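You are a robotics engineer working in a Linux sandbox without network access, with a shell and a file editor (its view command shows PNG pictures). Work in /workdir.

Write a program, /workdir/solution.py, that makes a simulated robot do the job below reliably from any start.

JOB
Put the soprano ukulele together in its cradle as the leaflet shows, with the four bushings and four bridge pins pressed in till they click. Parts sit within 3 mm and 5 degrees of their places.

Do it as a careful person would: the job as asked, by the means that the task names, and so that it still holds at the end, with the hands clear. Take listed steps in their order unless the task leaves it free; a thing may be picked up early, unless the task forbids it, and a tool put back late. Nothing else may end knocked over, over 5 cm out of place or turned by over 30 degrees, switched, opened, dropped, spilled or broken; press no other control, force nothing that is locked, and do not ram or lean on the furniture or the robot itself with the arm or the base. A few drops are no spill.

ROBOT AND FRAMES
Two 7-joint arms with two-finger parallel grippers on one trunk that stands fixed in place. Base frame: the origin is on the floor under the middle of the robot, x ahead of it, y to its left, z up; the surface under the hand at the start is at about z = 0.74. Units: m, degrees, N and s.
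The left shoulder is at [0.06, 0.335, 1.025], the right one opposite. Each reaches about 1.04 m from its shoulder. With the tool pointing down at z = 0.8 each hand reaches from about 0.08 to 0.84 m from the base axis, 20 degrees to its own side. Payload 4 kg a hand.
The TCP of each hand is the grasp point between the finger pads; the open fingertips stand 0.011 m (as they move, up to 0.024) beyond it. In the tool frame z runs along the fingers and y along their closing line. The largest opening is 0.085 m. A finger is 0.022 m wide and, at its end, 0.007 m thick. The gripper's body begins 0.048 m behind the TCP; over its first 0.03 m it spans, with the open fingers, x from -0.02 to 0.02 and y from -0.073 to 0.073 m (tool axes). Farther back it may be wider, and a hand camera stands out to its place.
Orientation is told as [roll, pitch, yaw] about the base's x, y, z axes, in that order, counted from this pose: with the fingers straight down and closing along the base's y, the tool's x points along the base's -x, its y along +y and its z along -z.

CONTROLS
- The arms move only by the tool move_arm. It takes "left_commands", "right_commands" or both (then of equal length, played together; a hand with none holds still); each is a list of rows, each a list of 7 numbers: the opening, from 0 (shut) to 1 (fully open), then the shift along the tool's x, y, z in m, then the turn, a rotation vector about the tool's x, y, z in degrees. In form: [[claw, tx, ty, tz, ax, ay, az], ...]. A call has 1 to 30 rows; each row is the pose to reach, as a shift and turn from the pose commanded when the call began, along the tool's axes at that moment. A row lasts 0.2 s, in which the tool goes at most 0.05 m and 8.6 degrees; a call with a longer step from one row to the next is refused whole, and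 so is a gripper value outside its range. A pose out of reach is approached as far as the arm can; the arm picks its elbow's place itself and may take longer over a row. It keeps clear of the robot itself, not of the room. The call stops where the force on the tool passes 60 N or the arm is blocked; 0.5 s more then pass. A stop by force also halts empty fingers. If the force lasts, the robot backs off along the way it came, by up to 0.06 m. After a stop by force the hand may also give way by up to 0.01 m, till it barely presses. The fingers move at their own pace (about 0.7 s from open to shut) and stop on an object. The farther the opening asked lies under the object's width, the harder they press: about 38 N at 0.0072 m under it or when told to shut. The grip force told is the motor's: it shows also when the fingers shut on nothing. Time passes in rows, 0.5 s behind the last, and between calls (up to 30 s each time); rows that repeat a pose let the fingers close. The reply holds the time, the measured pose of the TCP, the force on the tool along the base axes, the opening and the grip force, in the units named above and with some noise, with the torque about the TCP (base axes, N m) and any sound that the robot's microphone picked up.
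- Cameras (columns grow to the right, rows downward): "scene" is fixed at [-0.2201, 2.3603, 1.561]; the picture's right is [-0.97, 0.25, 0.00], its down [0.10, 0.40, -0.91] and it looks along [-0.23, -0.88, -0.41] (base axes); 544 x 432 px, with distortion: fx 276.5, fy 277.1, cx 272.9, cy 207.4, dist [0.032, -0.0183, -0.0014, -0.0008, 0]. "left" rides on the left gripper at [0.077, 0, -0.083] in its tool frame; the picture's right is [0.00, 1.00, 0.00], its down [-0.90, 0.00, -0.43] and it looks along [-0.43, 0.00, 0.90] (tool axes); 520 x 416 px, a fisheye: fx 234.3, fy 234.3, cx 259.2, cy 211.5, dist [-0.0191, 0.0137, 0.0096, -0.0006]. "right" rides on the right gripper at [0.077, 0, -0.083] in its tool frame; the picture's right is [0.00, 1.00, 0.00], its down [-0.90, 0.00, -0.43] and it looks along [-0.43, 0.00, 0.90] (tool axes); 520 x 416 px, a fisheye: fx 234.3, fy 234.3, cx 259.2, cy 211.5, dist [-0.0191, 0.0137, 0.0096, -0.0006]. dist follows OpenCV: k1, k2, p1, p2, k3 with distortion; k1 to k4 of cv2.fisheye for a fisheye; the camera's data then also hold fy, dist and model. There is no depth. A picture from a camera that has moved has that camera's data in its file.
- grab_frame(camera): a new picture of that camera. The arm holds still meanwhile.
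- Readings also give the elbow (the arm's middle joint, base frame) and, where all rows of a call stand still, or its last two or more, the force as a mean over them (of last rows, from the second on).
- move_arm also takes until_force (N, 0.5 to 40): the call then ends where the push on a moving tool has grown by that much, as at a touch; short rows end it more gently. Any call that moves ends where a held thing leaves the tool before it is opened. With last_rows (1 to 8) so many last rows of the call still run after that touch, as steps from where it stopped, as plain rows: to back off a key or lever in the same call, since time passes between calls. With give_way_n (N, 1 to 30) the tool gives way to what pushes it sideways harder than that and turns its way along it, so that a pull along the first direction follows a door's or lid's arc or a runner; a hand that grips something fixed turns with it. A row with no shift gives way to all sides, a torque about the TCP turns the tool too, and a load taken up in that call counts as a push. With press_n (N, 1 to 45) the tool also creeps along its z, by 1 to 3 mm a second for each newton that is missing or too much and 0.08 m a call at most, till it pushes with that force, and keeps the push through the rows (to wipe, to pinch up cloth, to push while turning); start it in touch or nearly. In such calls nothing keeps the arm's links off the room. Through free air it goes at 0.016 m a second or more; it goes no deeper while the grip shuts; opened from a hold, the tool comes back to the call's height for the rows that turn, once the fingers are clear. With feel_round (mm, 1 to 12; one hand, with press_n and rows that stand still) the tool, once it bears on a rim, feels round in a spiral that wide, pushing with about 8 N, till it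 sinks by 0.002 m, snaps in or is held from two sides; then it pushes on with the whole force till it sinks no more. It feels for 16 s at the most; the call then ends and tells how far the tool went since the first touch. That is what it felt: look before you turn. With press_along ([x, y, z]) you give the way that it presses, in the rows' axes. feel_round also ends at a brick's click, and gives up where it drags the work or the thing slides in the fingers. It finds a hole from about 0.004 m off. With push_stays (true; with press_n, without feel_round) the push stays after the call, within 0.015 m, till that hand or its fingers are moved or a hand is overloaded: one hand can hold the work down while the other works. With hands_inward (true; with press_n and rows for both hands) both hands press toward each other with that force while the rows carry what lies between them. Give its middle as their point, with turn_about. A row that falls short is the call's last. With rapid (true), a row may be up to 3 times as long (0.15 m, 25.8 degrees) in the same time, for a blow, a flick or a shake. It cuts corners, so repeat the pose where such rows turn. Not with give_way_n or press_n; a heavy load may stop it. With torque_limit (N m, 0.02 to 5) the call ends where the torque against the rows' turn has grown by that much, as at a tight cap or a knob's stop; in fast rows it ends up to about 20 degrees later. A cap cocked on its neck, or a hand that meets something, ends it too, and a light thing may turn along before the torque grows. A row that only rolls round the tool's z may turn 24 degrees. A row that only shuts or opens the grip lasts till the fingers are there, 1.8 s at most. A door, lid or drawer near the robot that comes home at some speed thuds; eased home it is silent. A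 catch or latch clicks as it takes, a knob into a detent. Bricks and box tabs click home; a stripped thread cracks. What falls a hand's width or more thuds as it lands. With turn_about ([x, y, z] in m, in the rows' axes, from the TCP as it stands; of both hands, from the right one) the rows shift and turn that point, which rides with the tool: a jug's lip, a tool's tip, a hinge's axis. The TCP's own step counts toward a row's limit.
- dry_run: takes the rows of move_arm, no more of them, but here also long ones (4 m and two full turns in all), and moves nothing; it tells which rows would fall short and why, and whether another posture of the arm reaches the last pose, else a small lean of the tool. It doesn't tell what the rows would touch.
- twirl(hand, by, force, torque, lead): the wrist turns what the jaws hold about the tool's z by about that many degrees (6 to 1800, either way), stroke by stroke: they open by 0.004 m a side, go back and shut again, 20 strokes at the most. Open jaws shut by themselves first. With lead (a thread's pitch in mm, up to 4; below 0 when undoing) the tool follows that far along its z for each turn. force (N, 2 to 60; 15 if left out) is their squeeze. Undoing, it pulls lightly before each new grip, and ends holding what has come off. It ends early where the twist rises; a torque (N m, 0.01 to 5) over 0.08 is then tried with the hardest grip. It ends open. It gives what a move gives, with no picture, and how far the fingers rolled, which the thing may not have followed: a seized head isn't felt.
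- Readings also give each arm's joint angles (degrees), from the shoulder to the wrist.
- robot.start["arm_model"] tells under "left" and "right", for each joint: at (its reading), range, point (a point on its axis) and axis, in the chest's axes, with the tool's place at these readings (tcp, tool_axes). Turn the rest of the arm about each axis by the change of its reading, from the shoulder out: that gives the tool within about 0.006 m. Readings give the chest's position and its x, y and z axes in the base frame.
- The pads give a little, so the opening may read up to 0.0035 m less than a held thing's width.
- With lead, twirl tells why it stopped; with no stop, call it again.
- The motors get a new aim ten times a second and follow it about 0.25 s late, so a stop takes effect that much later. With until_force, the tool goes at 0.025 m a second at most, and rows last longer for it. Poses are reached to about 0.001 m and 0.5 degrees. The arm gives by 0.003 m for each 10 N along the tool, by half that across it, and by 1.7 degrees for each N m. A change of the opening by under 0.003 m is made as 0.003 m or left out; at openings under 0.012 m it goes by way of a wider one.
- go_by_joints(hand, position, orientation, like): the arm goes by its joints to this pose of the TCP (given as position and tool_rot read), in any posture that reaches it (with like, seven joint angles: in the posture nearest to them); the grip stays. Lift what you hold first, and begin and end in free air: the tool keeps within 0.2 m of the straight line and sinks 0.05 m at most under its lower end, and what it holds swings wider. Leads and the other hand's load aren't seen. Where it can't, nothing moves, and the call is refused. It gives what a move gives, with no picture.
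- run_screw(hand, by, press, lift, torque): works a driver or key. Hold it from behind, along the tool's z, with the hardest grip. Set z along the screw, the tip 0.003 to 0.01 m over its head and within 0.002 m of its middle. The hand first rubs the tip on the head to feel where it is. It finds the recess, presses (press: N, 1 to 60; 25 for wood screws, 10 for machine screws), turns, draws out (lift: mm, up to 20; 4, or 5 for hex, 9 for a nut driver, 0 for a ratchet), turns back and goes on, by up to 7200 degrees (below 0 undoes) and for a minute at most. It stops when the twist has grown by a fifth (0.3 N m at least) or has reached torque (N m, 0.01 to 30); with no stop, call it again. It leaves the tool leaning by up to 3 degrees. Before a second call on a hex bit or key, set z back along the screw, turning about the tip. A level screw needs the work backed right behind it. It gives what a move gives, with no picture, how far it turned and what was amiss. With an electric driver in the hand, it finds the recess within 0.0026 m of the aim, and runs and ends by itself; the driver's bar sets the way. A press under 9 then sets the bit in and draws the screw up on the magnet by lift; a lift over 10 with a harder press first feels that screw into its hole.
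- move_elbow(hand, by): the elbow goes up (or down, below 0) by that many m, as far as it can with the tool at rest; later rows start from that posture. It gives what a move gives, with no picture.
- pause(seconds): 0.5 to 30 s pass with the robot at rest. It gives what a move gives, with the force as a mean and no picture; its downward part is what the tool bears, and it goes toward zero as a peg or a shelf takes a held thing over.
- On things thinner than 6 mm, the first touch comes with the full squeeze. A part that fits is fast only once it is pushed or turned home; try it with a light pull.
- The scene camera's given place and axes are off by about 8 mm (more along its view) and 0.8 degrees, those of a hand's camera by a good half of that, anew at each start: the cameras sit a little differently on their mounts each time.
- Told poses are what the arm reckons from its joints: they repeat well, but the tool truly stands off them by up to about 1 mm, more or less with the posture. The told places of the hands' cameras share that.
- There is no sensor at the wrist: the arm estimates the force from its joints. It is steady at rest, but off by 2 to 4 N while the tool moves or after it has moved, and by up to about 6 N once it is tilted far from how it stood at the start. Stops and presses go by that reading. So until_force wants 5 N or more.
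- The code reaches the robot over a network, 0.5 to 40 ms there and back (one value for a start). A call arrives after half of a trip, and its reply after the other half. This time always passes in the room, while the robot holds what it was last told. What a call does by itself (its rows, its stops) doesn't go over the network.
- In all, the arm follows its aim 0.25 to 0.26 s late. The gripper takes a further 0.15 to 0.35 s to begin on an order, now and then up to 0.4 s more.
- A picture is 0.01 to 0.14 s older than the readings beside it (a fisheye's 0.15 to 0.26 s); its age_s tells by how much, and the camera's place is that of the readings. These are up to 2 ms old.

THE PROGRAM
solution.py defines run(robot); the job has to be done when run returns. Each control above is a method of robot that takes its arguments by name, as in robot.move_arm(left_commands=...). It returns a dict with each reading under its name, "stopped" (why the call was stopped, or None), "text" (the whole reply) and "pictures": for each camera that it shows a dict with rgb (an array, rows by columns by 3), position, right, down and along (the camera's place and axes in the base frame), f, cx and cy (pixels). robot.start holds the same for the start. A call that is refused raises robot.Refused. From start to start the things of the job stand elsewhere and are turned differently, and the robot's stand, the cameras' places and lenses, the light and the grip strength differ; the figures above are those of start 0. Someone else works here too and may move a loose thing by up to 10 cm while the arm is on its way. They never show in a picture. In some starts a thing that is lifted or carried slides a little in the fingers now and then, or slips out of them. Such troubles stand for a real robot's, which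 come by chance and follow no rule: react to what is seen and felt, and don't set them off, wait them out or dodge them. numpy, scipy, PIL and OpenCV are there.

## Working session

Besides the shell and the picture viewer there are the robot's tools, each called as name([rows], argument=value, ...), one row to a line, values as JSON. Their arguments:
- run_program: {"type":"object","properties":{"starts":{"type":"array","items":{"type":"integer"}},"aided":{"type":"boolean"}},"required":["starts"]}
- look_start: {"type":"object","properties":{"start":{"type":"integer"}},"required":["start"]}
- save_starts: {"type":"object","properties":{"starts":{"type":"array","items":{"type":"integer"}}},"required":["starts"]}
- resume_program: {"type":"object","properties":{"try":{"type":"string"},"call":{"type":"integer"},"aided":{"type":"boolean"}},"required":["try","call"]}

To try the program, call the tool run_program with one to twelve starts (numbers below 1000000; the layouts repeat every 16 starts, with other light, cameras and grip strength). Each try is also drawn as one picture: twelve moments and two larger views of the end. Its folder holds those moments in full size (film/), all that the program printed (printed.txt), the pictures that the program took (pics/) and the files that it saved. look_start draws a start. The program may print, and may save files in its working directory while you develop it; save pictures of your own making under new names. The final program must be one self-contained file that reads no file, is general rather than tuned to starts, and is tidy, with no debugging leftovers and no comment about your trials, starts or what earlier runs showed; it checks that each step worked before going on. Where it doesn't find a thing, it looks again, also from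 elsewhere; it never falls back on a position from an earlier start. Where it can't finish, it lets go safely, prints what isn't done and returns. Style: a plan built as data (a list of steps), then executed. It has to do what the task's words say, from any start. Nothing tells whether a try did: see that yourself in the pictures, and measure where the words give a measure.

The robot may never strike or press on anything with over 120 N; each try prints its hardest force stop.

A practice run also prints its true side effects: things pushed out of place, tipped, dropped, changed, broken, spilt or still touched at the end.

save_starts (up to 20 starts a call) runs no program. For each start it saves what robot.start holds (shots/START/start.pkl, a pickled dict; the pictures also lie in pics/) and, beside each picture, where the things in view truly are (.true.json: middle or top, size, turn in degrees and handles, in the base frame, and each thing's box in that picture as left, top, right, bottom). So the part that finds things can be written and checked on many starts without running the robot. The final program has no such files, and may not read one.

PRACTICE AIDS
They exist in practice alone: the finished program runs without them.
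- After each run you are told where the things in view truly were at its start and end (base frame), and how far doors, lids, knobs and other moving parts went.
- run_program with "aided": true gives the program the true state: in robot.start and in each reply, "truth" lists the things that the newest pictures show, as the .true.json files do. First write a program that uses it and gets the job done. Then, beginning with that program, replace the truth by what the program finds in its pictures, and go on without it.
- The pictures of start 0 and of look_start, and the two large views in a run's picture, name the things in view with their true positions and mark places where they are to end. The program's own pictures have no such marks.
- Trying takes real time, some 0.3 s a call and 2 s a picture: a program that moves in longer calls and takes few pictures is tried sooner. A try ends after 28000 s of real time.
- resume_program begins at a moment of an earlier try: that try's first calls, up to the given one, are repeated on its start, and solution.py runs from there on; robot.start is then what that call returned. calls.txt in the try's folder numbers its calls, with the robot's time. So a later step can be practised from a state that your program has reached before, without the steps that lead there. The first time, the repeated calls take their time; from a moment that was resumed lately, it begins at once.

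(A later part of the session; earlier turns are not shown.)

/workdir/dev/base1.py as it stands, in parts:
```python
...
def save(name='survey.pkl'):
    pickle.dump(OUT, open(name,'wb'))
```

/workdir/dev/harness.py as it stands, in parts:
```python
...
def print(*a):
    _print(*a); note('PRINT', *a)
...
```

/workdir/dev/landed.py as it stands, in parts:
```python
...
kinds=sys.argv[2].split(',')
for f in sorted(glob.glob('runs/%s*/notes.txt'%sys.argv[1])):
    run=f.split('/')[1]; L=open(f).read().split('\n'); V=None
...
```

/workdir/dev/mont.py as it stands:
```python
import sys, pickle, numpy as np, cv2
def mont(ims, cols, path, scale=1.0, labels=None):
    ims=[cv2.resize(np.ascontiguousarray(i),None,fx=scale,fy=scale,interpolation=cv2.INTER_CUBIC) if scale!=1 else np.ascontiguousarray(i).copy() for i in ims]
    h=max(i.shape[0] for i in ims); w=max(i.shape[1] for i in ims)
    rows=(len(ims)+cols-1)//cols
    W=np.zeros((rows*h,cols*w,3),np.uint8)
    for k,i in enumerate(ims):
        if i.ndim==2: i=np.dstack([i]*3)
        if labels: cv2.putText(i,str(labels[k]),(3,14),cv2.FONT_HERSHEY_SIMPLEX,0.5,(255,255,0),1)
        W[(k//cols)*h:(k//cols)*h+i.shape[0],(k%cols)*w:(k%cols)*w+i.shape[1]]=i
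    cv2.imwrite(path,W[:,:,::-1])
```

```bash
cd /workdir; for d in runs/0{3[0-9],4[01]}*; do [ -f $d/notes.txt ] || continue; grep -H -A1 "slipped\|not in its place\|has slid" $d/notes.txt | grep -v '^--' | sed 's#runs/##; s#/notes.txt##' | cut -c1-150 | paste - - | awk '{$1=$1};1' | sed 's/PRINT//; s/[0-9]*_start[0-9]*- [0-9]* [0-9.]* TROUBLE//' ; done | head -70
```

```text
032_start11: 461 637.5  The pin: it slipped out of the fingers.  [ -58.55 176.82 80.07 -159.56 82.72 0.48]
032_start7: 196 277.8  The bushing: it slipped out of the fingers.  [ -75.59 -280.88 60.73 179.8 0.2 0.63]
035_start4: 471 680.7  The pin: it slipped out of the fingers.  [ -44.38 200.78 80.23 -132.55 121.47 -0.1 ]
036_start14: 488 640.9  The pin: it is not in its place.  [ 5.97 113. 38.14 127.73 -126.62 0.44]
037_start15: 903 1520.2  The bridge: it slipped out of the fingers.  [ -61.76 99.96 33.73 46.35 -173.39 1.19]
039_start1: 102 157.6  The fretboard: it slipped out of the fingers.  [ 30.73 -51.91 39.5 123.74 -123.68 20.64]
039_start10: 764 1005.0  The pin: it is not in its place.  [ 19.22 110.76 37.62 127.8 -126.65 0.11]
039_start10: 884 1196.7  The pin: it is not in its place.  [ 5.42 108.95 37.72 128.02 -126.43 0.33]
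039_start11: 481 665.1  The pin: it slipped out of the fingers.  [-29.33 212.76 59.04 78.12 -71.98 69.34]
039_start2: 439 610.6  The pin: it is not in its place.  [ 20.58 113.24 39.37 -127.03 127.43 0.11]
039_start2: 864 1287.2  The pin: it is not in its place.  [ -18.62 112.76 37.87 -127.49 126.77 0.11]
039_start3: 476 676.4  The pin: it is not in its place.  [ 18.59 112.36 36.63 126.82 -127.54 0.22]
039_start3: 701 1046.7  The pin: it is not in its place.  [ -17.33 106.04 36.93 125.7 -128.64 -0. ]
039_start4: 382 524.9  The saddle: it slipped out of the fingers.  [-22.86 199.95 -5.43 179.7 -0.82 -0.16]
039_start6: 498 672.0  The pin: it is not in its place.  [ 4.42 112. 35.68 127.53 -126.93 -0.11]
039_start6: 570 772.8  The pin: it is not in its place.  [ 5.12 111.8 36.28 -128.08 126.37 0.11]
039_start6: 706 986.8  The pin: it is not in its place.  [ -5.68 111.37 36.48 -126.98 127.48 0.11]
039_start7: 160 251.2  The nut: it slipped out of the fingers.  [ 141.54 -425.34 -3.62 179.89 -0.53 1.1 ]
041_start0: 406 579.4  The pin: it slipped out of the fingers.  [ 39.36 242.09 37.06 -177.23 30.03 -0.54]
041_start0: 431 624.4  The pin: it has slid in the fingers.  [ 43.46 208.46 56.27 77.69 -71.9 68.83]
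041_start11: 299 424.9  The bushing: it slipped out of the fingers.  [ -36.21 -360.25 42.59 179.9 -0.62 0.47]
041_start11: 527 756.0  The pin: it slipped out of the fingers.  [ -30.25 212.37 82.52 -132.5 121.61 -0.21]
041_start5: 402 603.0  The bridge: it slipped out of the fingers.  [ 138.33 240.8 -9.19 -179.8 0.03 -1.1 ]
041_start5: 494 717.8  The pin: it slipped out of the fingers.  [ 19.43 136.15 54.61 75.61 -69.01 71.21]
041_start7: 77 134.0  The neck: it slipped out of the fingers.  [ 44.94 -167.8 68.59 172.39 48.56 5.24]
041_start7: 365 539.9  The bridge: it slipped out of the fingers.  [ 0.06 107.26 37.75 179.9 -0.93 0.31]
041_start9: 141 210.9  The nut: it slipped out of the fingers.  [ 30.54 -330.58 45.79 179.7 0.04 0.47]
041_start9: 481 670.6  The pin: it has slid in the fingers.  [ 27.29 208.57 57.68 78.73 -71.34 69.23]
```

```bash
cd /workdir; cat dev/landed.py; cat dev/devtools.py; python3 dev/landed.py 043 saddle,bridge,nut; python3 -c "
from PIL import Image; im=Image.open('v/a.png'); print(im.size); im.thumbnail((1500,1500)); im.save('v/a.png')"
```

```text
import sys,re,glob; sys.path.insert(0,'dev')
from devtools import *
m=load(); ims=[]; labs=[]; TN={'neck':'ukulele neck','nut':'bone nut','saddle':'bone saddle','bushing':'tuner bushing','pin':'bridge pin'}
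kinds=sys.argv[2].split(',')
for f in sorted(glob.glob('runs/%s*/notes.txt'%sys.argv[1])):
    run=f.split('/')[1]; L=open(f).read().split('\n'); V=None
    for i,l in enumerate(L):
        g=re.search(r'The (\w+): (DROPPED|it slipped)',l)
        if not g or g.group(1) not in kinds: continue
        s=next((x for x in L[i:] if 'SEARCH' in x),None)
        if not s: continue
        if V is None: V,more=replay(m,run); B=more['body']
        n=int(re.search(r'#(\d+)',s).group(1)); name=TN.get(g.group(1),g.group(1))
        tr=[(k,t) for k in (n-1,n) for t in V[k].entry['truth'] if t['name']==name]
        if not tr: print(run,g.group(1),'not in view'); continue
        c=np.array(tr[0][1]['centre'])*1000; k=min(tr,key=lambda kt:np.linalg.norm(V[kt[0]].pixels(c)-V[kt[0]].centre))[0]
        r=150 if g.group(1) in('neck','fretboard') else 55; p=V[k].pixels(c).astype(int); p=np.clip(p,r,(519-r,415-r))
        ims.append(overlay(m,V[k],[],size=392,box=(p[0]-r,p[1]-r,p[0]+r,p[1]+r))); labs.append(run[9:]+' '+g.group(1))
        print(run,g.group(1),'#%d'%k,'from',re.search(r'TROUBLE \[([^\]]*)',L[i+1]).group(1).split()[:3],'to',m.apply(m.inv(B),c).round(),tr[0][1]['yaw']+90,tr[0][1]['tilt'],'|',re.search(r'SEARCH (.*) truth',s).group(1))
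mont(ims,4,'v/a.png',labels=labs)
import sys, glob, pickle, numpy as np, cv2
sys.path.insert(0,'/workdir/dev')
from mont import mont
np.set_printoptions(precision=2,suppress=True,linewidth=170)
def load(upto='99'):
    src=''.join(open(f).read() for f in sorted(glob.glob('/workdir/src/[0-9]*.py')) if f.split('/')[-1][:2]<=upto)
    import types; m=types.ModuleType('sol'); sys.modules['sol']=m; exec(compile(src,'sol','exec'),m.__dict__); return m
def overlay(m,view,items,sc=3,pad=12,box=None,gamma=0.7,size=None):
    pts=[]
    for shape,T in items:
        place=m.inv(view.camera)@T
        for e in shape.edges(m.inv(place)[:3,3]):
            if len(e.points)==0: continue
            L=m.apply(place,e.points); pts.append(view.lens(L)[view.sees(L)])
    px=np.vstack(pts) if pts else np.zeros((0,2))
    if box is None and len(px)==0: box=(0,0,519,415)
    if box is None: lo=np.maximum(px.min(0)-pad,0).astype(int); hi=np.minimum(px.max(0)+pad,[519,415]).astype(int)
    else: lo,hi=np.array(box[:2]),np.array(box[2:])
    if size: sc=size/max(hi-lo)
    im=cv2.resize((255*(view.rgb[lo[1]:hi[1],lo[0]:hi[0]]/255.)**gamma).astype(np.uint8),None,fx=sc,fy=sc,interpolation=cv2.INTER_CUBIC)
    for q in ((px-lo+0.5)*sc-0.5): cv2.circle(im,(int(round(q[0]*16)),int(round(q[1]*16))),9,(0,255,255),-1,cv2.LINE_AA,4)
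    return im
class FakeHand:
    def __init__(s,m,cal=None):
        s.told_mount=m.pose((76.8,0,-83),np.array([[0,1,0],[-0.90259,0,-0.43051],[-0.43051,0,0.90259]]).T)
        s.mount=s.told_mount@m.nudge(np.r_[cal[:3]*1000,np.degrees(cal[3:])]) if cal is not None else s.told_mount
        s.gap=85.; s.balance=np.ones(3)
def survey(m):
    S=pickle.load(open('/workdir/runs/004_start3/survey.pkl','rb')); p,c,dp=pickle.load(open('/workdir/dev/geo3.pkl','rb'))
    H={k:FakeHand(m,c[k]) for k in c}; D={}
    for s in S:
        H[s['side']].gap=s['gap']*1000; v=m.View(s['pic'],H[s['side']]); D[s['name']]=v
        if s['name'] in dp: v.told=m.pose(dp[s['name']][:3])@v.told@m.nudge(np.r_[0,0,0,np.degrees(dp[s['name']][3:]/1000)])
    return D
def shapefit(m,views,make,par,free,reaches=(4,3,2,2,2),verbose=True,sig=3):
    """make(par)->(shape,T); shape parameters by re-matching: point motion from solids' corners is approximated by nearest outline"""
    par=dict(par)
    for reach in reaches:
        shape,T=make(par); rows=[]; rs=[]; ws=[]
        alts=[make({**par,k:par[k]+0.05}) for k in free]
        for v in views:
            place=m.inv(v.camera)@T
            P,q,n,w=m.match_edges(v,shape,place,reach)
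            if len(P)==0: continue
            px=v.lens(m.apply(place,P)); r=((px-q)*n).sum(1); J=[]
            for sh,T2 in alts:
                pl=m.inv(v.camera)@T2; E=sh.edges(m.inv(pl)[:3,3])
                P2=v.lens(m.apply(pl,np.vstack([e.points for e in E])))
                k=np.linalg.norm(px[:,None]-P2[None],axis=2).argmin(1); d=((P2[k]-px)*n).sum(1)
                J.append(np.where(abs(d)<0.4,d,0)/0.05)
            rows.append(np.array(J).T); rs.append(r); ws.append(w)
        J=np.vstack(rows); r=np.concatenate(rs); w0=np.concatenate(ws); st=np.zeros(len(free))
        for wd in (0.8,0.5,0.3,0.25):
            w=3*w0/(1+((r+J@st)/(wd*reach))**2)**2; H=J.T@(w[:,None]*J)+np.eye(len(free))/sig**2
            st=-np.linalg.solve(H,J.T@(w*r))
        for k,s in zip(free,st): par[k]+=s
    sg=np.sqrt(np.diag(np.linalg.inv(H)))
    if verbose: print(' '.join('%s=%.2f(%.2f)'%(k,par[k],s) for k,s in zip(free,sg)),'n',len(r),'score %.2f'%((w0*(abs(r)<0.8)).sum()/len(r)))
    return par
class FakeRobot:
    def __init__(s,k): s.start=pickle.load(open('/workdir/shots/%d/start.pkl'%k,'rb'))
def start_truth(k):
    import json; out={}
    for c in ('scene','left','right'):
        for t in json.load(open('/workdir/shots/%d/pics/000_%s.true.json'%(k,c)))['things']:
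            if t['centre'] not in [u['centre'] for u in out.get(t['name'],[])]: out.setdefault(t['name'],[]).append(t)
    return out
def true_body(m,k):
    b=np.array(start_truth(k)['soprano ukulele body'][0]['centre'])*1000
    return m.shift(b[0],b[1]-44.4,b[2]+24.2)
def replay(m,run):
    LOG,more=pickle.load(open(sorted(glob.glob('/workdir/runs/%s*/log.pkl'%run),key=len)[0] if isinstance(run,str) and '/' not in run else run,'rb')); V=[]
    for e in LOG:
        h=FakeHand(m); h.gap=e['gap']; h.mount=e['mount']; h.told_mount=e['told_mount']; h.balance=e['balance']; h.side=e['side']
        v=m.View(e['pic'],h); v.entry=e; V.append(v)
    return V,more
def surveyed(m,k):
    f=glob.glob('/workdir/runs/01[78]_start%d/log.pkl'%k)[0]; V,more=replay(m,f); things={}
    for v in V:
        for t in v.entry['truth'] or []:
            if t['centre'] not in [u['centre'] for u in things.get(t['name'],[])]: things.setdefault(t['name'],[]).append(t)
    return V,more,things
def ortho(m,views,frame,xr,yr,cell):
    P=m.Plot(frame,xr,yr,cell); best=np.full(P.points.shape[:2],9e9); out=np.zeros(P.points.shape)
    for v in views:
        c,s=v.colours(P.points); d=np.where(s,m.norm((P.points-v.camera[:3,3])[...,:2]),9e9); k=d<best; out[k]=c[k]; best[k]=d[k]
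    return np.uint8(255*np.clip(out/255,0,1)**0.7)
043_start3 nut #73 from ['23.11', '-322.68', '51.69'] to [  71. -364.  -49.] -1.0 0 | ['nut [  71. -364.  -50.] yaw -1 sure 0.86']
043_start3 bridge #84 from ['-0.48', '146.01', '40.86'] to [ 50. 205. -50.] 179.0 180 | ['bridge2 [ 49. 204. -50.] yaw -1 sure 0.59']
043_start3 saddle #112 from ['-61.1', '99.83', '62.26'] to [-36. 175. -53.] 168.0 90 | ['saddle1 [-38. 175. -54.] yaw 162 sure 0.51']
043_start4 nut #147 from ['23.59', '-321.31', '49.39'] to [  75. -372.  -52.] -71.0 90 | ['nut [ 148. -428.  -42.] yaw -0 sure 1.00']
043_start4 bridge #162 from ['78.02', '200.49', '29.66'] to [139. 239. -43.] 0.0 0 | ['bridge [137. 239. -43.] yaw 0 sure 1.00']
043_start4 bridge #166 from ['81.92', '202.88', '25.86'] to [122. 228. -43.] 0.0 0 | ['bridge1 [ 23. 158. -43.] yaw 178 sure 0.17']
043_start4 bridge #172 from ['0.93', '108.85', '38.26'] to [  0. 108.   4.] 0.0 0 | ['bridge [ -0. 109.   4.] yaw 0 sure 0.27']
043_start4 saddle #183 from ['-58.79', '102.78', '60.06'] to [-18. 167. -38.] 19.0 27 | ['saddle [-6. 96. 13.] yaw 0 sure 0.42']
043_start9 nut #79 from ['57.3', '-352.76', '42.89'] to [ 102. -392.  -49.] -1.0 0 | ['nut [ 102. -392.  -50.] yaw -1 sure 0.81']
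043_start9 bridge #93 from ['-59.1', '106.9', '53.45'] to [-42. 123.   5.] 0.0 0 | ['bridge1 [-37. 123. -43.] yaw -0 sure 0.51']
043_start9 saddle #131 from ['-58.39', '101.51', '61.95'] to [-43. 147.   6.] -1.0 0 | ['saddle [-42. 146.   6.] yaw -1 sure 0.68']
(1568, 1176)
```

View /workdir/v/a.png

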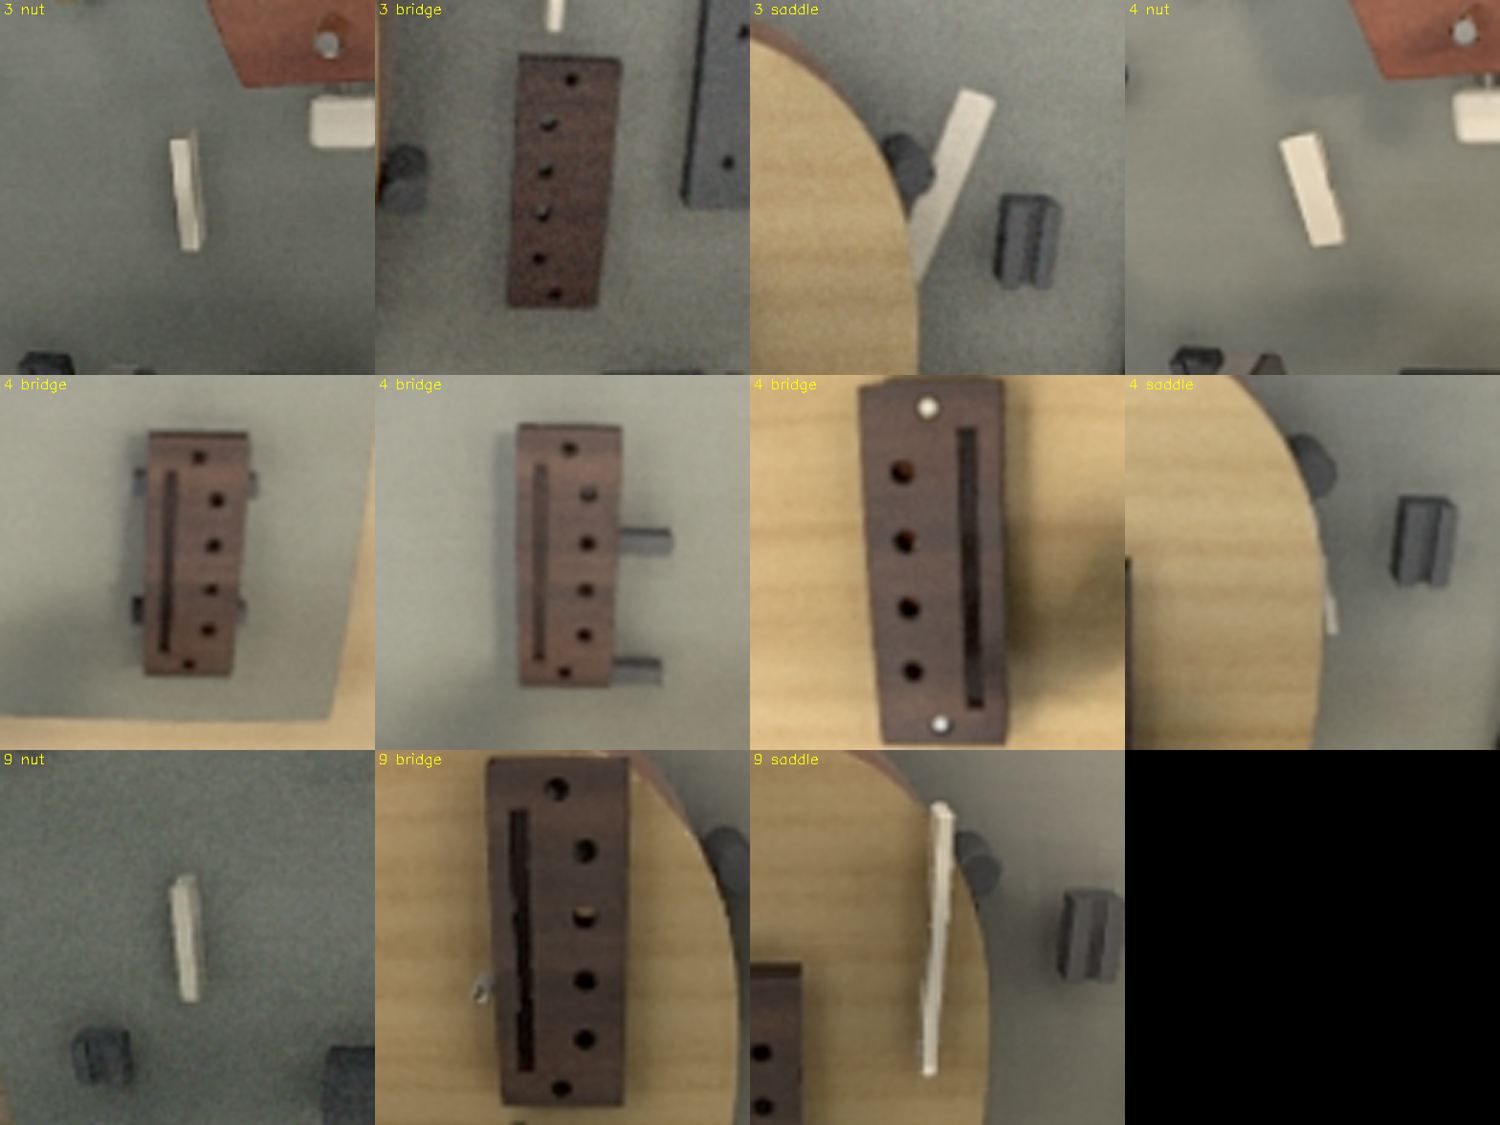

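```bash
cd /workdir; for s in 3 4 9; do echo == $s; grep -n "PRINT\|SEARCH\|STOCK\|BELIEF\|====" runs/043_start$s/notes.txt | awk '/step 14/{f=1} f' | cut -c1-210 | sed 's/^[0-9]*: *//' ; done
```

```text
== 3
342  582.2 ==== step 14 fit the bridge real 645
356  607.4 PRINT The bridge: DROPPED.
365  620.7 SEARCH ['bridge2 [ 49. 204. -50.] yaw -1 sure 0.59'] truth {(50, 205, -50): (179, 180)} #84 real 24
371  635.8 BELIEF bridge2 [ 49. 204. -49.] yaw -1 sure 0.59 truth ((50, 205, -50), (179, 180)) #86
387  663.1 BELIEF bridge2 [ 80. 342. -62.] yaw -1 sure 0.59 truth ((81, 343, -63), (179, 180)) #88
404  694.2 BELIEF bridge1 [ -0. 140.  15.] yaw 0 sure 0.59 truth ((1, 141, 14), (-7, 90)) #90
422  733.3 BELIEF bridge2 [ -0. 138.   6.] yaw -0 sure 0.59 truth ((1, 139, 5), (180, 180)) #92
441  774.4 BELIEF bridge1 [ -0. 139.  15.] yaw -1 sure 0.59 truth ((1, 140, 14), (185, 90)) #94
453  805.5 PRINT The bridge: it cannot be got at.
461  815.9 BELIEF bridge2 [ -0. 139.   6.] yaw -0 sure 0.59 truth ((1, 139, 5), (180, 180)) #96
480  856.6 BELIEF bridge1 [  0. 140.  15.] yaw 0 sure 0.59 truth ((1, 140, 14), (-4, 90)) #98
498  896.0 BELIEF bridge2 [  0. 138.   6.] yaw -0 sure 0.59 truth ((1, 139, 5), (180, 180)) #100
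517  936.8 BELIEF bridge1 [ -0. 140.  15.] yaw 180 sure 0.59 truth ((1, 140, 14), (-6, 90)) #102
534  965.1 BELIEF bridge [ -0. 138.   5.] yaw -180 sure 0.59 truth ((1, 139, 5), (180, 0)) #104
556  994.3 ==== step 15 fit the saddle real 927
567 1008.2 PRINT The saddle: DROPPED.
575 1020.6 SEARCH ['saddle1 [-38. 175. -54.] yaw 162 sure 0.51'] truth {(-36, 175, -53): (168, 90)} #112 real 8
575 1020.6 BELIEF saddle1 [-38. 175. -54.] yaw 162 sure 0.51 truth ((-36, 175, -53), (168, 90)) #112
575 1020.6 PRINT The saddle: there is no room for the fingers beside it.
583 1039.5 SEARCH ['saddle1 [-38. 174. -53.] yaw 161 sure 0.74'] truth {(-36, 175, -53): (168, 90)} #114 real 12
583 1039.5 BELIEF saddle1 [-38. 174. -53.] yaw 161 sure 0.74 truth ((-36, 175, -53), (168, 90)) #114
583 1039.5 PRINT The saddle: there is no room for the fingers beside it.
591 1058.3 SEARCH [] truth {(-36, 175, -53): (168, 90)} #116 real 18
616 1097.6 STOCK ['saddle [-100.  551.  -63.] yaw 91 sure 0.44'] truth {(-36, 175, -53): (168, 90)} #124
625 1124.6 PRINT The saddle: what the fingers closed on is not as wide as it.
634 1139.8 SEARCH ['saddle [-27. 201. -42.] yaw -14 sure 1.00'] truth {(-36, 175, -53): (168, 90)} #128 real 6
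637 1148.1 PRINT The saddle: it is not where it was seen.
646 1161.7 SEARCH ['saddle1 [ 48.  65. -54.] yaw 180 sure 0.21'] truth {(-36, 175, -53): (168, 90)} #131 real 18
646 1161.7 BELIEF saddle1 [ 48.  65. -54.] yaw 180 sure 0.21 truth ((-36, 175, -53), (168, 90)) #131
646 1161.7 PRINT The saddle: there is no room for the fingers beside it.
654 1183.0 SEARCH ['saddle1 [  6. 101.   1.] yaw 0 sure 0.22'] truth {(-36, 175, -53): (168, 90)} #133 real 29
654 1183.0 BELIEF saddle1 [  6. 101.   1.] yaw 0 sure 0.22 truth ((-36, 175, -53), (168, 90)) #133
654 1183.0 PRINT The saddle: there is no room for the fingers beside it.
662 1204.8 SEARCH [] truth {(-36, 175, -53): (168, 90)} #135 real 24
687 1244.9 STOCK ['saddle [-270.  545.  -64.] yaw 90 sure 0.45'] truth {(-36, 175, -53): (168, 90)} #143
696 1273.5 PRINT The saddle: what the fingers closed on is not as wide as it.
705 1289.0 SEARCH [] truth {(-36, 175, -53): (168, 90)} #147 real 9
730 1326.1 STOCK ['saddle [-270.  545.  -63.] yaw 90 sure 0.45'] truth {(-36, 175, -53): (168, 90)} #155
739 1350.7 PRINT The saddle: what the fingers closed on is not as wide as it.
748 1366.7 SEARCH [] truth {(-36, 175, -53): (168, 90)} #159 real 13
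773 1403.6 STOCK ['saddle [-60. 545. -64.] yaw 89 sure 0.45'] truth {(-36, 175, -53): (168, 90)} #167
783 1438.8 PRINT The saddle: what the fingers closed on is not as wide as it.
792 1454.1 SEARCH [] truth {(-36, 175, -53): (168, 90)} #171 real 12
792 1454.1 PRINT Could not fit the saddle: it went wrong every time.
826 1509.8 STOCK ['saddle [-61. 551. -63.] yaw 89 sure 0.41'] truth {(-36, 175, -53): (168, 90)} #179
836 1539.9 PRINT The saddle: what the fingers closed on is not as wide as it.
845 1555.5 SEARCH [] truth {(-36, 175, -53): (168, 90)} #183 real 10
870 1592.7 STOCK ['saddle [-61. 545. -64.] yaw 90 sure 0.43'] truth {(-36, 175, -53): (168, 90)} #191
878 1615.8 PRINT The saddle: something is in the way of the fingers.
887 1631.6 SEARCH [] truth {(-36, 175, -53): (168, 90)} #195 real 8
912 1668.2 STOCK ['saddle [-100.  545.  -63.] yaw 90 sure 0.43'] truth {(-36, 175, -53): (168, 90)} #203
922 1703.5 PRINT The saddle: what the fingers closed on is not as wide as it.
931 1719.2 SEARCH ['saddle [-28. 202. -42.] yaw -15 sure 1.00'] truth {(-36, 175, -53): (168, 90)} #207 real 6
934 1727.7 PRINT The saddle: it is not where it was seen.
943 1741.6 SEARCH ['saddle1 [  9. 100.   1.] yaw 0 sure 0.19'] truth {(-36, 175, -53): (168, 90)} #210 real 15
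943 1741.6 BELIEF saddle1 [  9. 100.   1.] yaw 0 sure 0.19 truth ((-36, 175, -53), (168, 90)) #210
943 1741.6 PRINT The saddle: there is no room for the fingers beside it.
951 1762.7 SEARCH [] truth {(-36, 175, -53): (168, 90)} #212 real 15
976 1803.7 STOCK ['saddle [-62. 545. -63.] yaw 90 sure 0.49'] truth {(-36, 175, -53): (168, 90)} #220
985 1831.6 PRINT The saddle: what the fingers closed on is not as wide as it.
994 1846.9 SEARCH [] truth {(-36, 175, -53): (168, 90)} #224 real 7
1019 1885.2 STOCK ['saddle [-199.  545.  -63.] yaw 90 sure 0.40'] truth {(-36, 175, -53): (168, 90)} #232
1026 1916.1 BELIEF saddle [-200.  545.  -63.] yaw 90 sure 0.40 truth ((-36, 175, -53), (168, 90)) #234
1029 1920.8 PRINT The saddle: what the fingers closed on is not as wide as it.
1038 1936.6 SEARCH [] truth {(-36, 175, -53): (168, 90)} #236 real 7
1063 1974.9 STOCK ['saddle [-200.  545.  -63.] yaw 89 sure 0.38'] truth {(-36, 175, -53): (168, 90)} #244
1070 2001.9 BELIEF saddle [-200.  545.  -63.] yaw 89 sure 0.38 truth ((-36, 175, -53), (168, 90)) #246
1070 2001.9 PRINT The saddle: it is not where it was seen.
1079 2017.4 SEARCH [] truth {(-36, 175, -53): (168, 90)} #248 real 8
1104 2054.4 STOCK ['saddle [-239.  545.  -63.] yaw 90 sure 0.37'] truth {(-36, 175, -53): (168, 90)} #256
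1110 2080.9 BELIEF saddle [-240.  545.  -63.] yaw 90 sure 0.37 truth ((-36, 175, -53), (168, 90)) #258
1113 2085.7 PRINT The saddle: what the fingers closed on is not as wide as it.
1122 2101.4 SEARCH [] truth {(-36, 175, -53): (168, 90)} #260 real 10
1147 2138.5 STOCK ['saddle [-170.  533.  -63.] yaw 90 sure 0.33'] truth {(-36, 175, -53): (168, 90)} #268
1154 2171.8 BELIEF saddle [-170.  545.  -64.] yaw 90 sure 0.33 truth ((-36, 175, -53), (168, 90)) #270
1157 2176.5 PRINT The saddle: what the fingers closed on is not as wide as it.
1166 2192.1 SEARCH [] truth {(-36, 175, -53): (168, 90)} #272 real 9
1166 2192.1 PRINT Could not fit the saddle: it went wrong every time.
== 4
902 1576.4 ==== step 14 fit the bridge real 1644
916 1601.4 PRINT The bridge: DROPPED.
925 1615.7 SEARCH ['bridge [137. 239. -43.] yaw 0 sure 1.00'] truth {(139, 239, -43): (0, 0)} #162 real 5
936 1634.8 PRINT The bridge: it slipped out of the fingers.
945 1648.0 SEARCH ['bridge1 [ 23. 158. -43.] yaw 178 sure 0.17'] truth {(122, 228, -43): (0, 0)} #166 real 43
945 1648.0 BELIEF bridge1 [ 23. 158. -43.] yaw 178 sure 0.17 truth ((122, 228, -43), (0, 0)) #166
945 1648.0 PRINT The bridge: there is no room for the fingers beside it.
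953 1689.0 SEARCH ['bridge [124. 230. -49.] yaw -0 sure 0.31'] truth {(122, 228, -43): (0, 0)} #168 real 48
959 1722.3 BELIEF bridge [121. 229. -44.] yaw -0 sure 0.31 truth ((122, 228, -43), (0, 0)) #170
969 1740.1 PRINT The bridge: it slipped out of the fingers.
978 1752.9 SEARCH ['bridge [ -0. 109.   4.] yaw 0 sure 0.27'] truth {(0, 108, 4): (0, 0)} #173 real 35
984 1782.8 BELIEF bridge [ -0. 109.   4.] yaw 0 sure 0.27 truth ((0, 108, 4), (0, 0)) #175
1007 1808.0 ==== step 15 fit the saddle real 1849
1018 1822.3 PRINT The saddle: DROPPED.
1026 1834.6 SEARCH ['saddle [-6. 96. 13.] yaw 0 sure 0.42'] truth {(-18, 167, -38): (19, 27)} #183 real 9
1035 1852.5 PRINT The saddle: the fingers closed on nothing.
1044 1865.8 SEARCH ['saddle1 [-97. 276. -67.] yaw 89 sure 0.18'] truth {} #187 real 9
1044 1865.8 PRINT The saddle: there is no room for the fingers beside it.
1052 1887.2 SEARCH ['saddle1 [ -7. 112.   1.] yaw -0 sure 0.44'] truth {(-18, 167, -38): (19, 27)} #189 real 8
1052 1887.2 BELIEF saddle1 [ -7. 112.   1.] yaw -0 sure 0.44 truth ((-18, 167, -38), (19, 27)) #189
1052 1887.2 PRINT The saddle: there is no room for the fingers beside it.
1060 1906.0 SEARCH ['saddle [-2. 97. 13.] yaw 0 sure 0.30'] truth {(-18, 167, -38): (19, 27)} #191 real 12
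1069 1925.5 PRINT The saddle: the fingers closed on nothing.
1078 1939.0 SEARCH ['saddle [223.  19. -64.] yaw 88 sure 0.26'] truth {} #195 real 9
1078 1939.0 PRINT The saddle: there is no room for the fingers beside it.
1086 1960.5 SEARCH ['saddle [-36. 200. -42.] yaw -1 sure 1.00'] truth {} #197 real 6
1089 1968.5 PRINT The saddle: it is not where it was seen.
1098 1982.0 SEARCH ['saddle [-19. 163. -50.] yaw 32 sure 0.34'] truth {(-18, 167, -38): (19, 27)} #200 real 11
1098 1982.0 BELIEF saddle [-19. 163. -50.] yaw 32 sure 0.34 truth ((-18, 167, -38), (19, 27)) #200
1098 1982.0 PRINT The saddle: there is no room for the fingers beside it.
1106 2003.2 SEARCH ['saddle [-18. 166. -50.] yaw 25 sure 0.47'] truth {(-18, 167, -38): (19, 27)} #202 real 8
1106 2003.2 BELIEF saddle [-18. 166. -50.] yaw 25 sure 0.47 truth ((-18, 167, -38), (19, 27)) #202
1106 2003.2 PRINT The saddle: there is no room for the fingers beside it.
1114 2023.7 SEARCH ['saddle [-18. 166. -50.] yaw 25 sure 0.46'] truth {(-18, 167, -38): (19, 27)} #204 real 9
1114 2023.7 BELIEF saddle [-18. 166. -50.] yaw 25 sure 0.46 truth ((-18, 167, -38), (19, 27)) #204
1114 2023.7 PRINT The saddle: there is no room for the fingers beside it.
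1122 2042.3 SEARCH [] truth {(-18, 167, -38): (19, 27)} #206 real 11
1122 2042.3 PRINT Could not fit the saddle: it went wrong every time.
1155 2090.8 STOCK ['saddle [-98. 547. -64.] yaw 91 sure 0.47'] truth {(-18, 167, -38): (19, 27)} #214
1165 2126.0 PRINT The saddle: what the fingers closed on is not as wide as it.
1174 2141.4 SEARCH [] truth {(-18, 167, -38): (19, 27)} #218 real 7
1199 2178.0 STOCK ['saddle [-307.  548.  -64.] yaw 91 sure 0.55'] truth {(-18, 167, -38): (19, 27)} #226
1202 2192.4 BELIEF saddle [-307.  548.  -64.] yaw 91 sure 0.55 truth ((-18, 167, -38), (19, 27)) #227
1202 2192.4 PRINT The saddle: it is not where it was seen.
1211 2207.9 SEARCH [] truth {(-18, 167, -38): (19, 27)} #229 real 6
1236 2245.7 STOCK ['saddle [-307.  548.  -64.] yaw 91 sure 0.54'] truth {(-18, 167, -38): (19, 27)} #237
1242 2264.0 PRINT The saddle: it is not where it was seen.
1251 2279.4 SEARCH [] truth {(-18, 167, -38): (19, 27)} #241 real 6
1276 2316.8 STOCK ['saddle [-98. 547. -64.] yaw 92 sure 0.53'] truth {(-18, 167, -38): (19, 27)} #249
1287 2351.7 PRINT The saddle: what the fingers closed on is not as wide as it.
1296 2367.1 SEARCH [] truth {(-18, 167, -38): (19, 27)} #253 real 7
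1321 2403.3 STOCK ['saddle [-98. 547. -64.] yaw 93 sure 0.56'] truth {(-18, 167, -38): (19, 27)} #261
1332 2433.2 PRINT The saddle: what the fingers closed on is not as wide as it.
1341 2448.8 SEARCH [] truth {(-18, 167, -38): (19, 27)} #265 real 7
1366 2485.0 STOCK ['saddle [-267.  548.  -64.] yaw 90 sure 0.42'] truth {(-18, 167, -38): (19, 27)} #273
1376 2513.8 PRINT The saddle: what the fingers closed on is not as wide as it.
1385 2529.0 SEARCH [] truth {(-18, 167, -38): (19, 27)} #277 real 7
1410 2565.8 STOCK ['saddle [-197.  548.  -64.] yaw 90 sure 0.43'] truth {(-18, 167, -38): (19, 27)} #285
1419 2594.7 PRINT The saddle: what the fingers closed on is not as wide as it.
1428 2610.2 SEARCH [] truth {(-18, 167, -38): (19, 27)} #289 real 6
1453 2646.5 STOCK ['saddle [-268.  548.  -64.] yaw 90 sure 0.43'] truth {(-18, 167, -38): (19, 27)} #297
1463 2678.8 PRINT The saddle: what the fingers closed on is not as wide as it.
1472 2694.2 SEARCH [] truth {(-18, 167, -38): (19, 27)} #301 real 7
1497 2730.4 STOCK ['saddle [-58. 547. -64.] yaw 92 sure 0.40'] truth {(-18, 167, -38): (19, 27)} #309
1507 2762.6 PRINT The saddle: what the fingers closed on is not as wide as it.
1516 2777.9 SEARCH [] truth {(-18, 167, -38): (19, 27)} #313 real 7
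1541 2817.5 STOCK ['saddle [-199.  547.  -64.] yaw 89 sure 0.40'] truth {(-18, 167, -38): (19, 27)} #321
1548 2846.7 BELIEF saddle [-199.  551.  -64.] yaw 89 sure 0.40 truth ((-18, 167, -38), (19, 27)) #323
1551 2851.2 PRINT The saddle: what the fingers closed on is not as wide as it.
1560 2867.0 SEARCH [] truth {(-18, 167, -38): (19, 27)} #325 real 6
1560 2867.0 PRINT Could not fit the saddle: it went wrong every time.
== 9
476  779.6 ==== step 14 fit the bridge real 815
490  805.5 PRINT The bridge: DROPPED.
498  818.1 SEARCH ['bridge1 [-37. 123. -43.] yaw -0 sure 0.51'] truth {(-42, 123, 5): (0, 0)} #93 real 20
498  818.1 BELIEF bridge1 [-37. 123. -43.] yaw -0 sure 0.51 truth ((-42, 123, 5), (0, 0)) #93
498  818.1 PRINT The bridge: there is no room for the fingers beside it.
506  844.1 SEARCH ['bridge1 [-63. 118. -43.] yaw -179 sure 0.28'] truth {(-42, 123, 5): (0, 0)} #95 real 49
506  844.1 BELIEF bridge1 [-63. 118. -43.] yaw -179 sure 0.28 truth ((-42, 123, 5), (0, 0)) #95
506  844.1 PRINT The bridge: there is no room for the fingers beside it.
514  874.8 SEARCH ['bridge1 [-45. 120. -43.] yaw 180 sure 0.45'] truth {(-42, 123, 5): (0, 0)} #97 real 32
514  874.8 BELIEF bridge1 [-45. 120. -43.] yaw 180 sure 0.45 truth ((-42, 123, 5), (0, 0)) #97
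514  874.8 PRINT The bridge: there is no room for the fingers beside it.
522  902.2 SEARCH ['bridge1 [-41. 118.  14.] yaw 180 sure 0.19'] truth {(-42, 123, 5): (0, 0)} #99 real 76
528  929.5 BELIEF bridge1 [-43. 119.  14.] yaw 180 sure 0.19 truth ((-42, 123, 5), (0, 0)) #101
528  929.5 PRINT The bridge: it is not where it was seen.
536  943.7 SEARCH ['bridge1 [-57. -41. -43.] yaw 75 sure 0.17'] truth {(-42, 123, 5): (0, 0)} #103 real 76
536  943.7 BELIEF bridge1 [-57. -41. -43.] yaw 75 sure 0.17 truth ((-42, 123, 5), (0, 0)) #103
536  943.7 PRINT The bridge: there is no room for the fingers beside it.
544  980.7 SEARCH ['bridge1 [-37. 178. -43.] yaw -0 sure 0.42'] truth {(-42, 123, 5): (0, 0)} #105 real 33
548 1003.8 BELIEF bridge1 [-37. 178. -43.] yaw -0 sure 0.42 truth ((-42, 123, 5), (0, 0)) #106
548 1003.8 PRINT The bridge: it is not where it was seen.
557 1018.6 SEARCH ['bridge1 [181. 115. -43.] yaw -89 sure 0.24'] truth {(-42, 123, 5): (0, 0)} #108 real 34
560 1040.3 BELIEF bridge1 [181. 115. -43.] yaw -89 sure 0.24 truth ((-42, 123, 5), (0, 0)) #109
560 1040.3 PRINT The bridge: it is not where it was seen.
569 1057.3 SEARCH ['bridge2 [214. 103. -51.] yaw 91 sure 0.24'] truth {(-42, 123, 5): (0, 0)} #111 real 72
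572 1089.1 BELIEF bridge2 [214. 103. -51.] yaw 91 sure 0.24 truth ((-42, 123, 5), (0, 0)) #112
572 1089.1 PRINT The bridge: it is not where it was seen.
581 1107.0 SEARCH ['bridge2 [214.  91. -51.] yaw 91 sure 0.24'] truth {(-42, 123, 5): (0, 0)} #114 real 70
584 1137.6 BELIEF bridge2 [214.  91. -51.] yaw 91 sure 0.24 truth ((-42, 123, 5), (0, 0)) #115
584 1137.6 PRINT The bridge: it is not where it was seen.
593 1155.6 SEARCH ['bridge1 [ 55. -25. -43.] yaw -75 sure 0.18'] truth {(-42, 123, 5): (0, 0)} #117 real 71
593 1155.6 PRINT Could not fit the bridge: it went wrong every time.
602 1197.2 BELIEF bridge1 [ 55. -25. -43.] yaw -75 sure 0.18 truth ((-42, 123, 5), (0, 0)) #117
602 1197.2 PRINT The bridge: there is no room for the fingers beside it.
610 1213.2 SEARCH ['bridge1 [-58. 146. -43.] yaw -0 sure 0.36'] truth {(-42, 123, 5): (0, 0)} #119 real 44
610 1213.2 BELIEF bridge1 [-58. 146. -43.] yaw -0 sure 0.36 truth ((-42, 123, 5), (0, 0)) #119
610 1213.2 PRINT The bridge: there is no room for the fingers beside it.
618 1247.3 SEARCH ['bridge [-41. 122.   5.] yaw -1 sure 0.31'] truth {(-42, 123, 5): (0, 0)} #121 real 34
624 1271.7 BELIEF bridge [-41. 122.   5.] yaw -1 sure 0.31 truth ((-42, 123, 5), (0, 0)) #123
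650 1303.5 ==== step 15 fit the saddle real 1547
661 1317.9 PRINT The saddle: DROPPED.
669 1330.0 SEARCH ['saddle [-42. 146.   6.] yaw -1 sure 0.68'] truth {(-43, 147, 6): (-1, 0)} #131 real 7
675 1342.7 BELIEF saddle [-42. 146.   7.] yaw -1 sure 0.68 truth ((-43, 147, 6), (-1, 0)) #133
```

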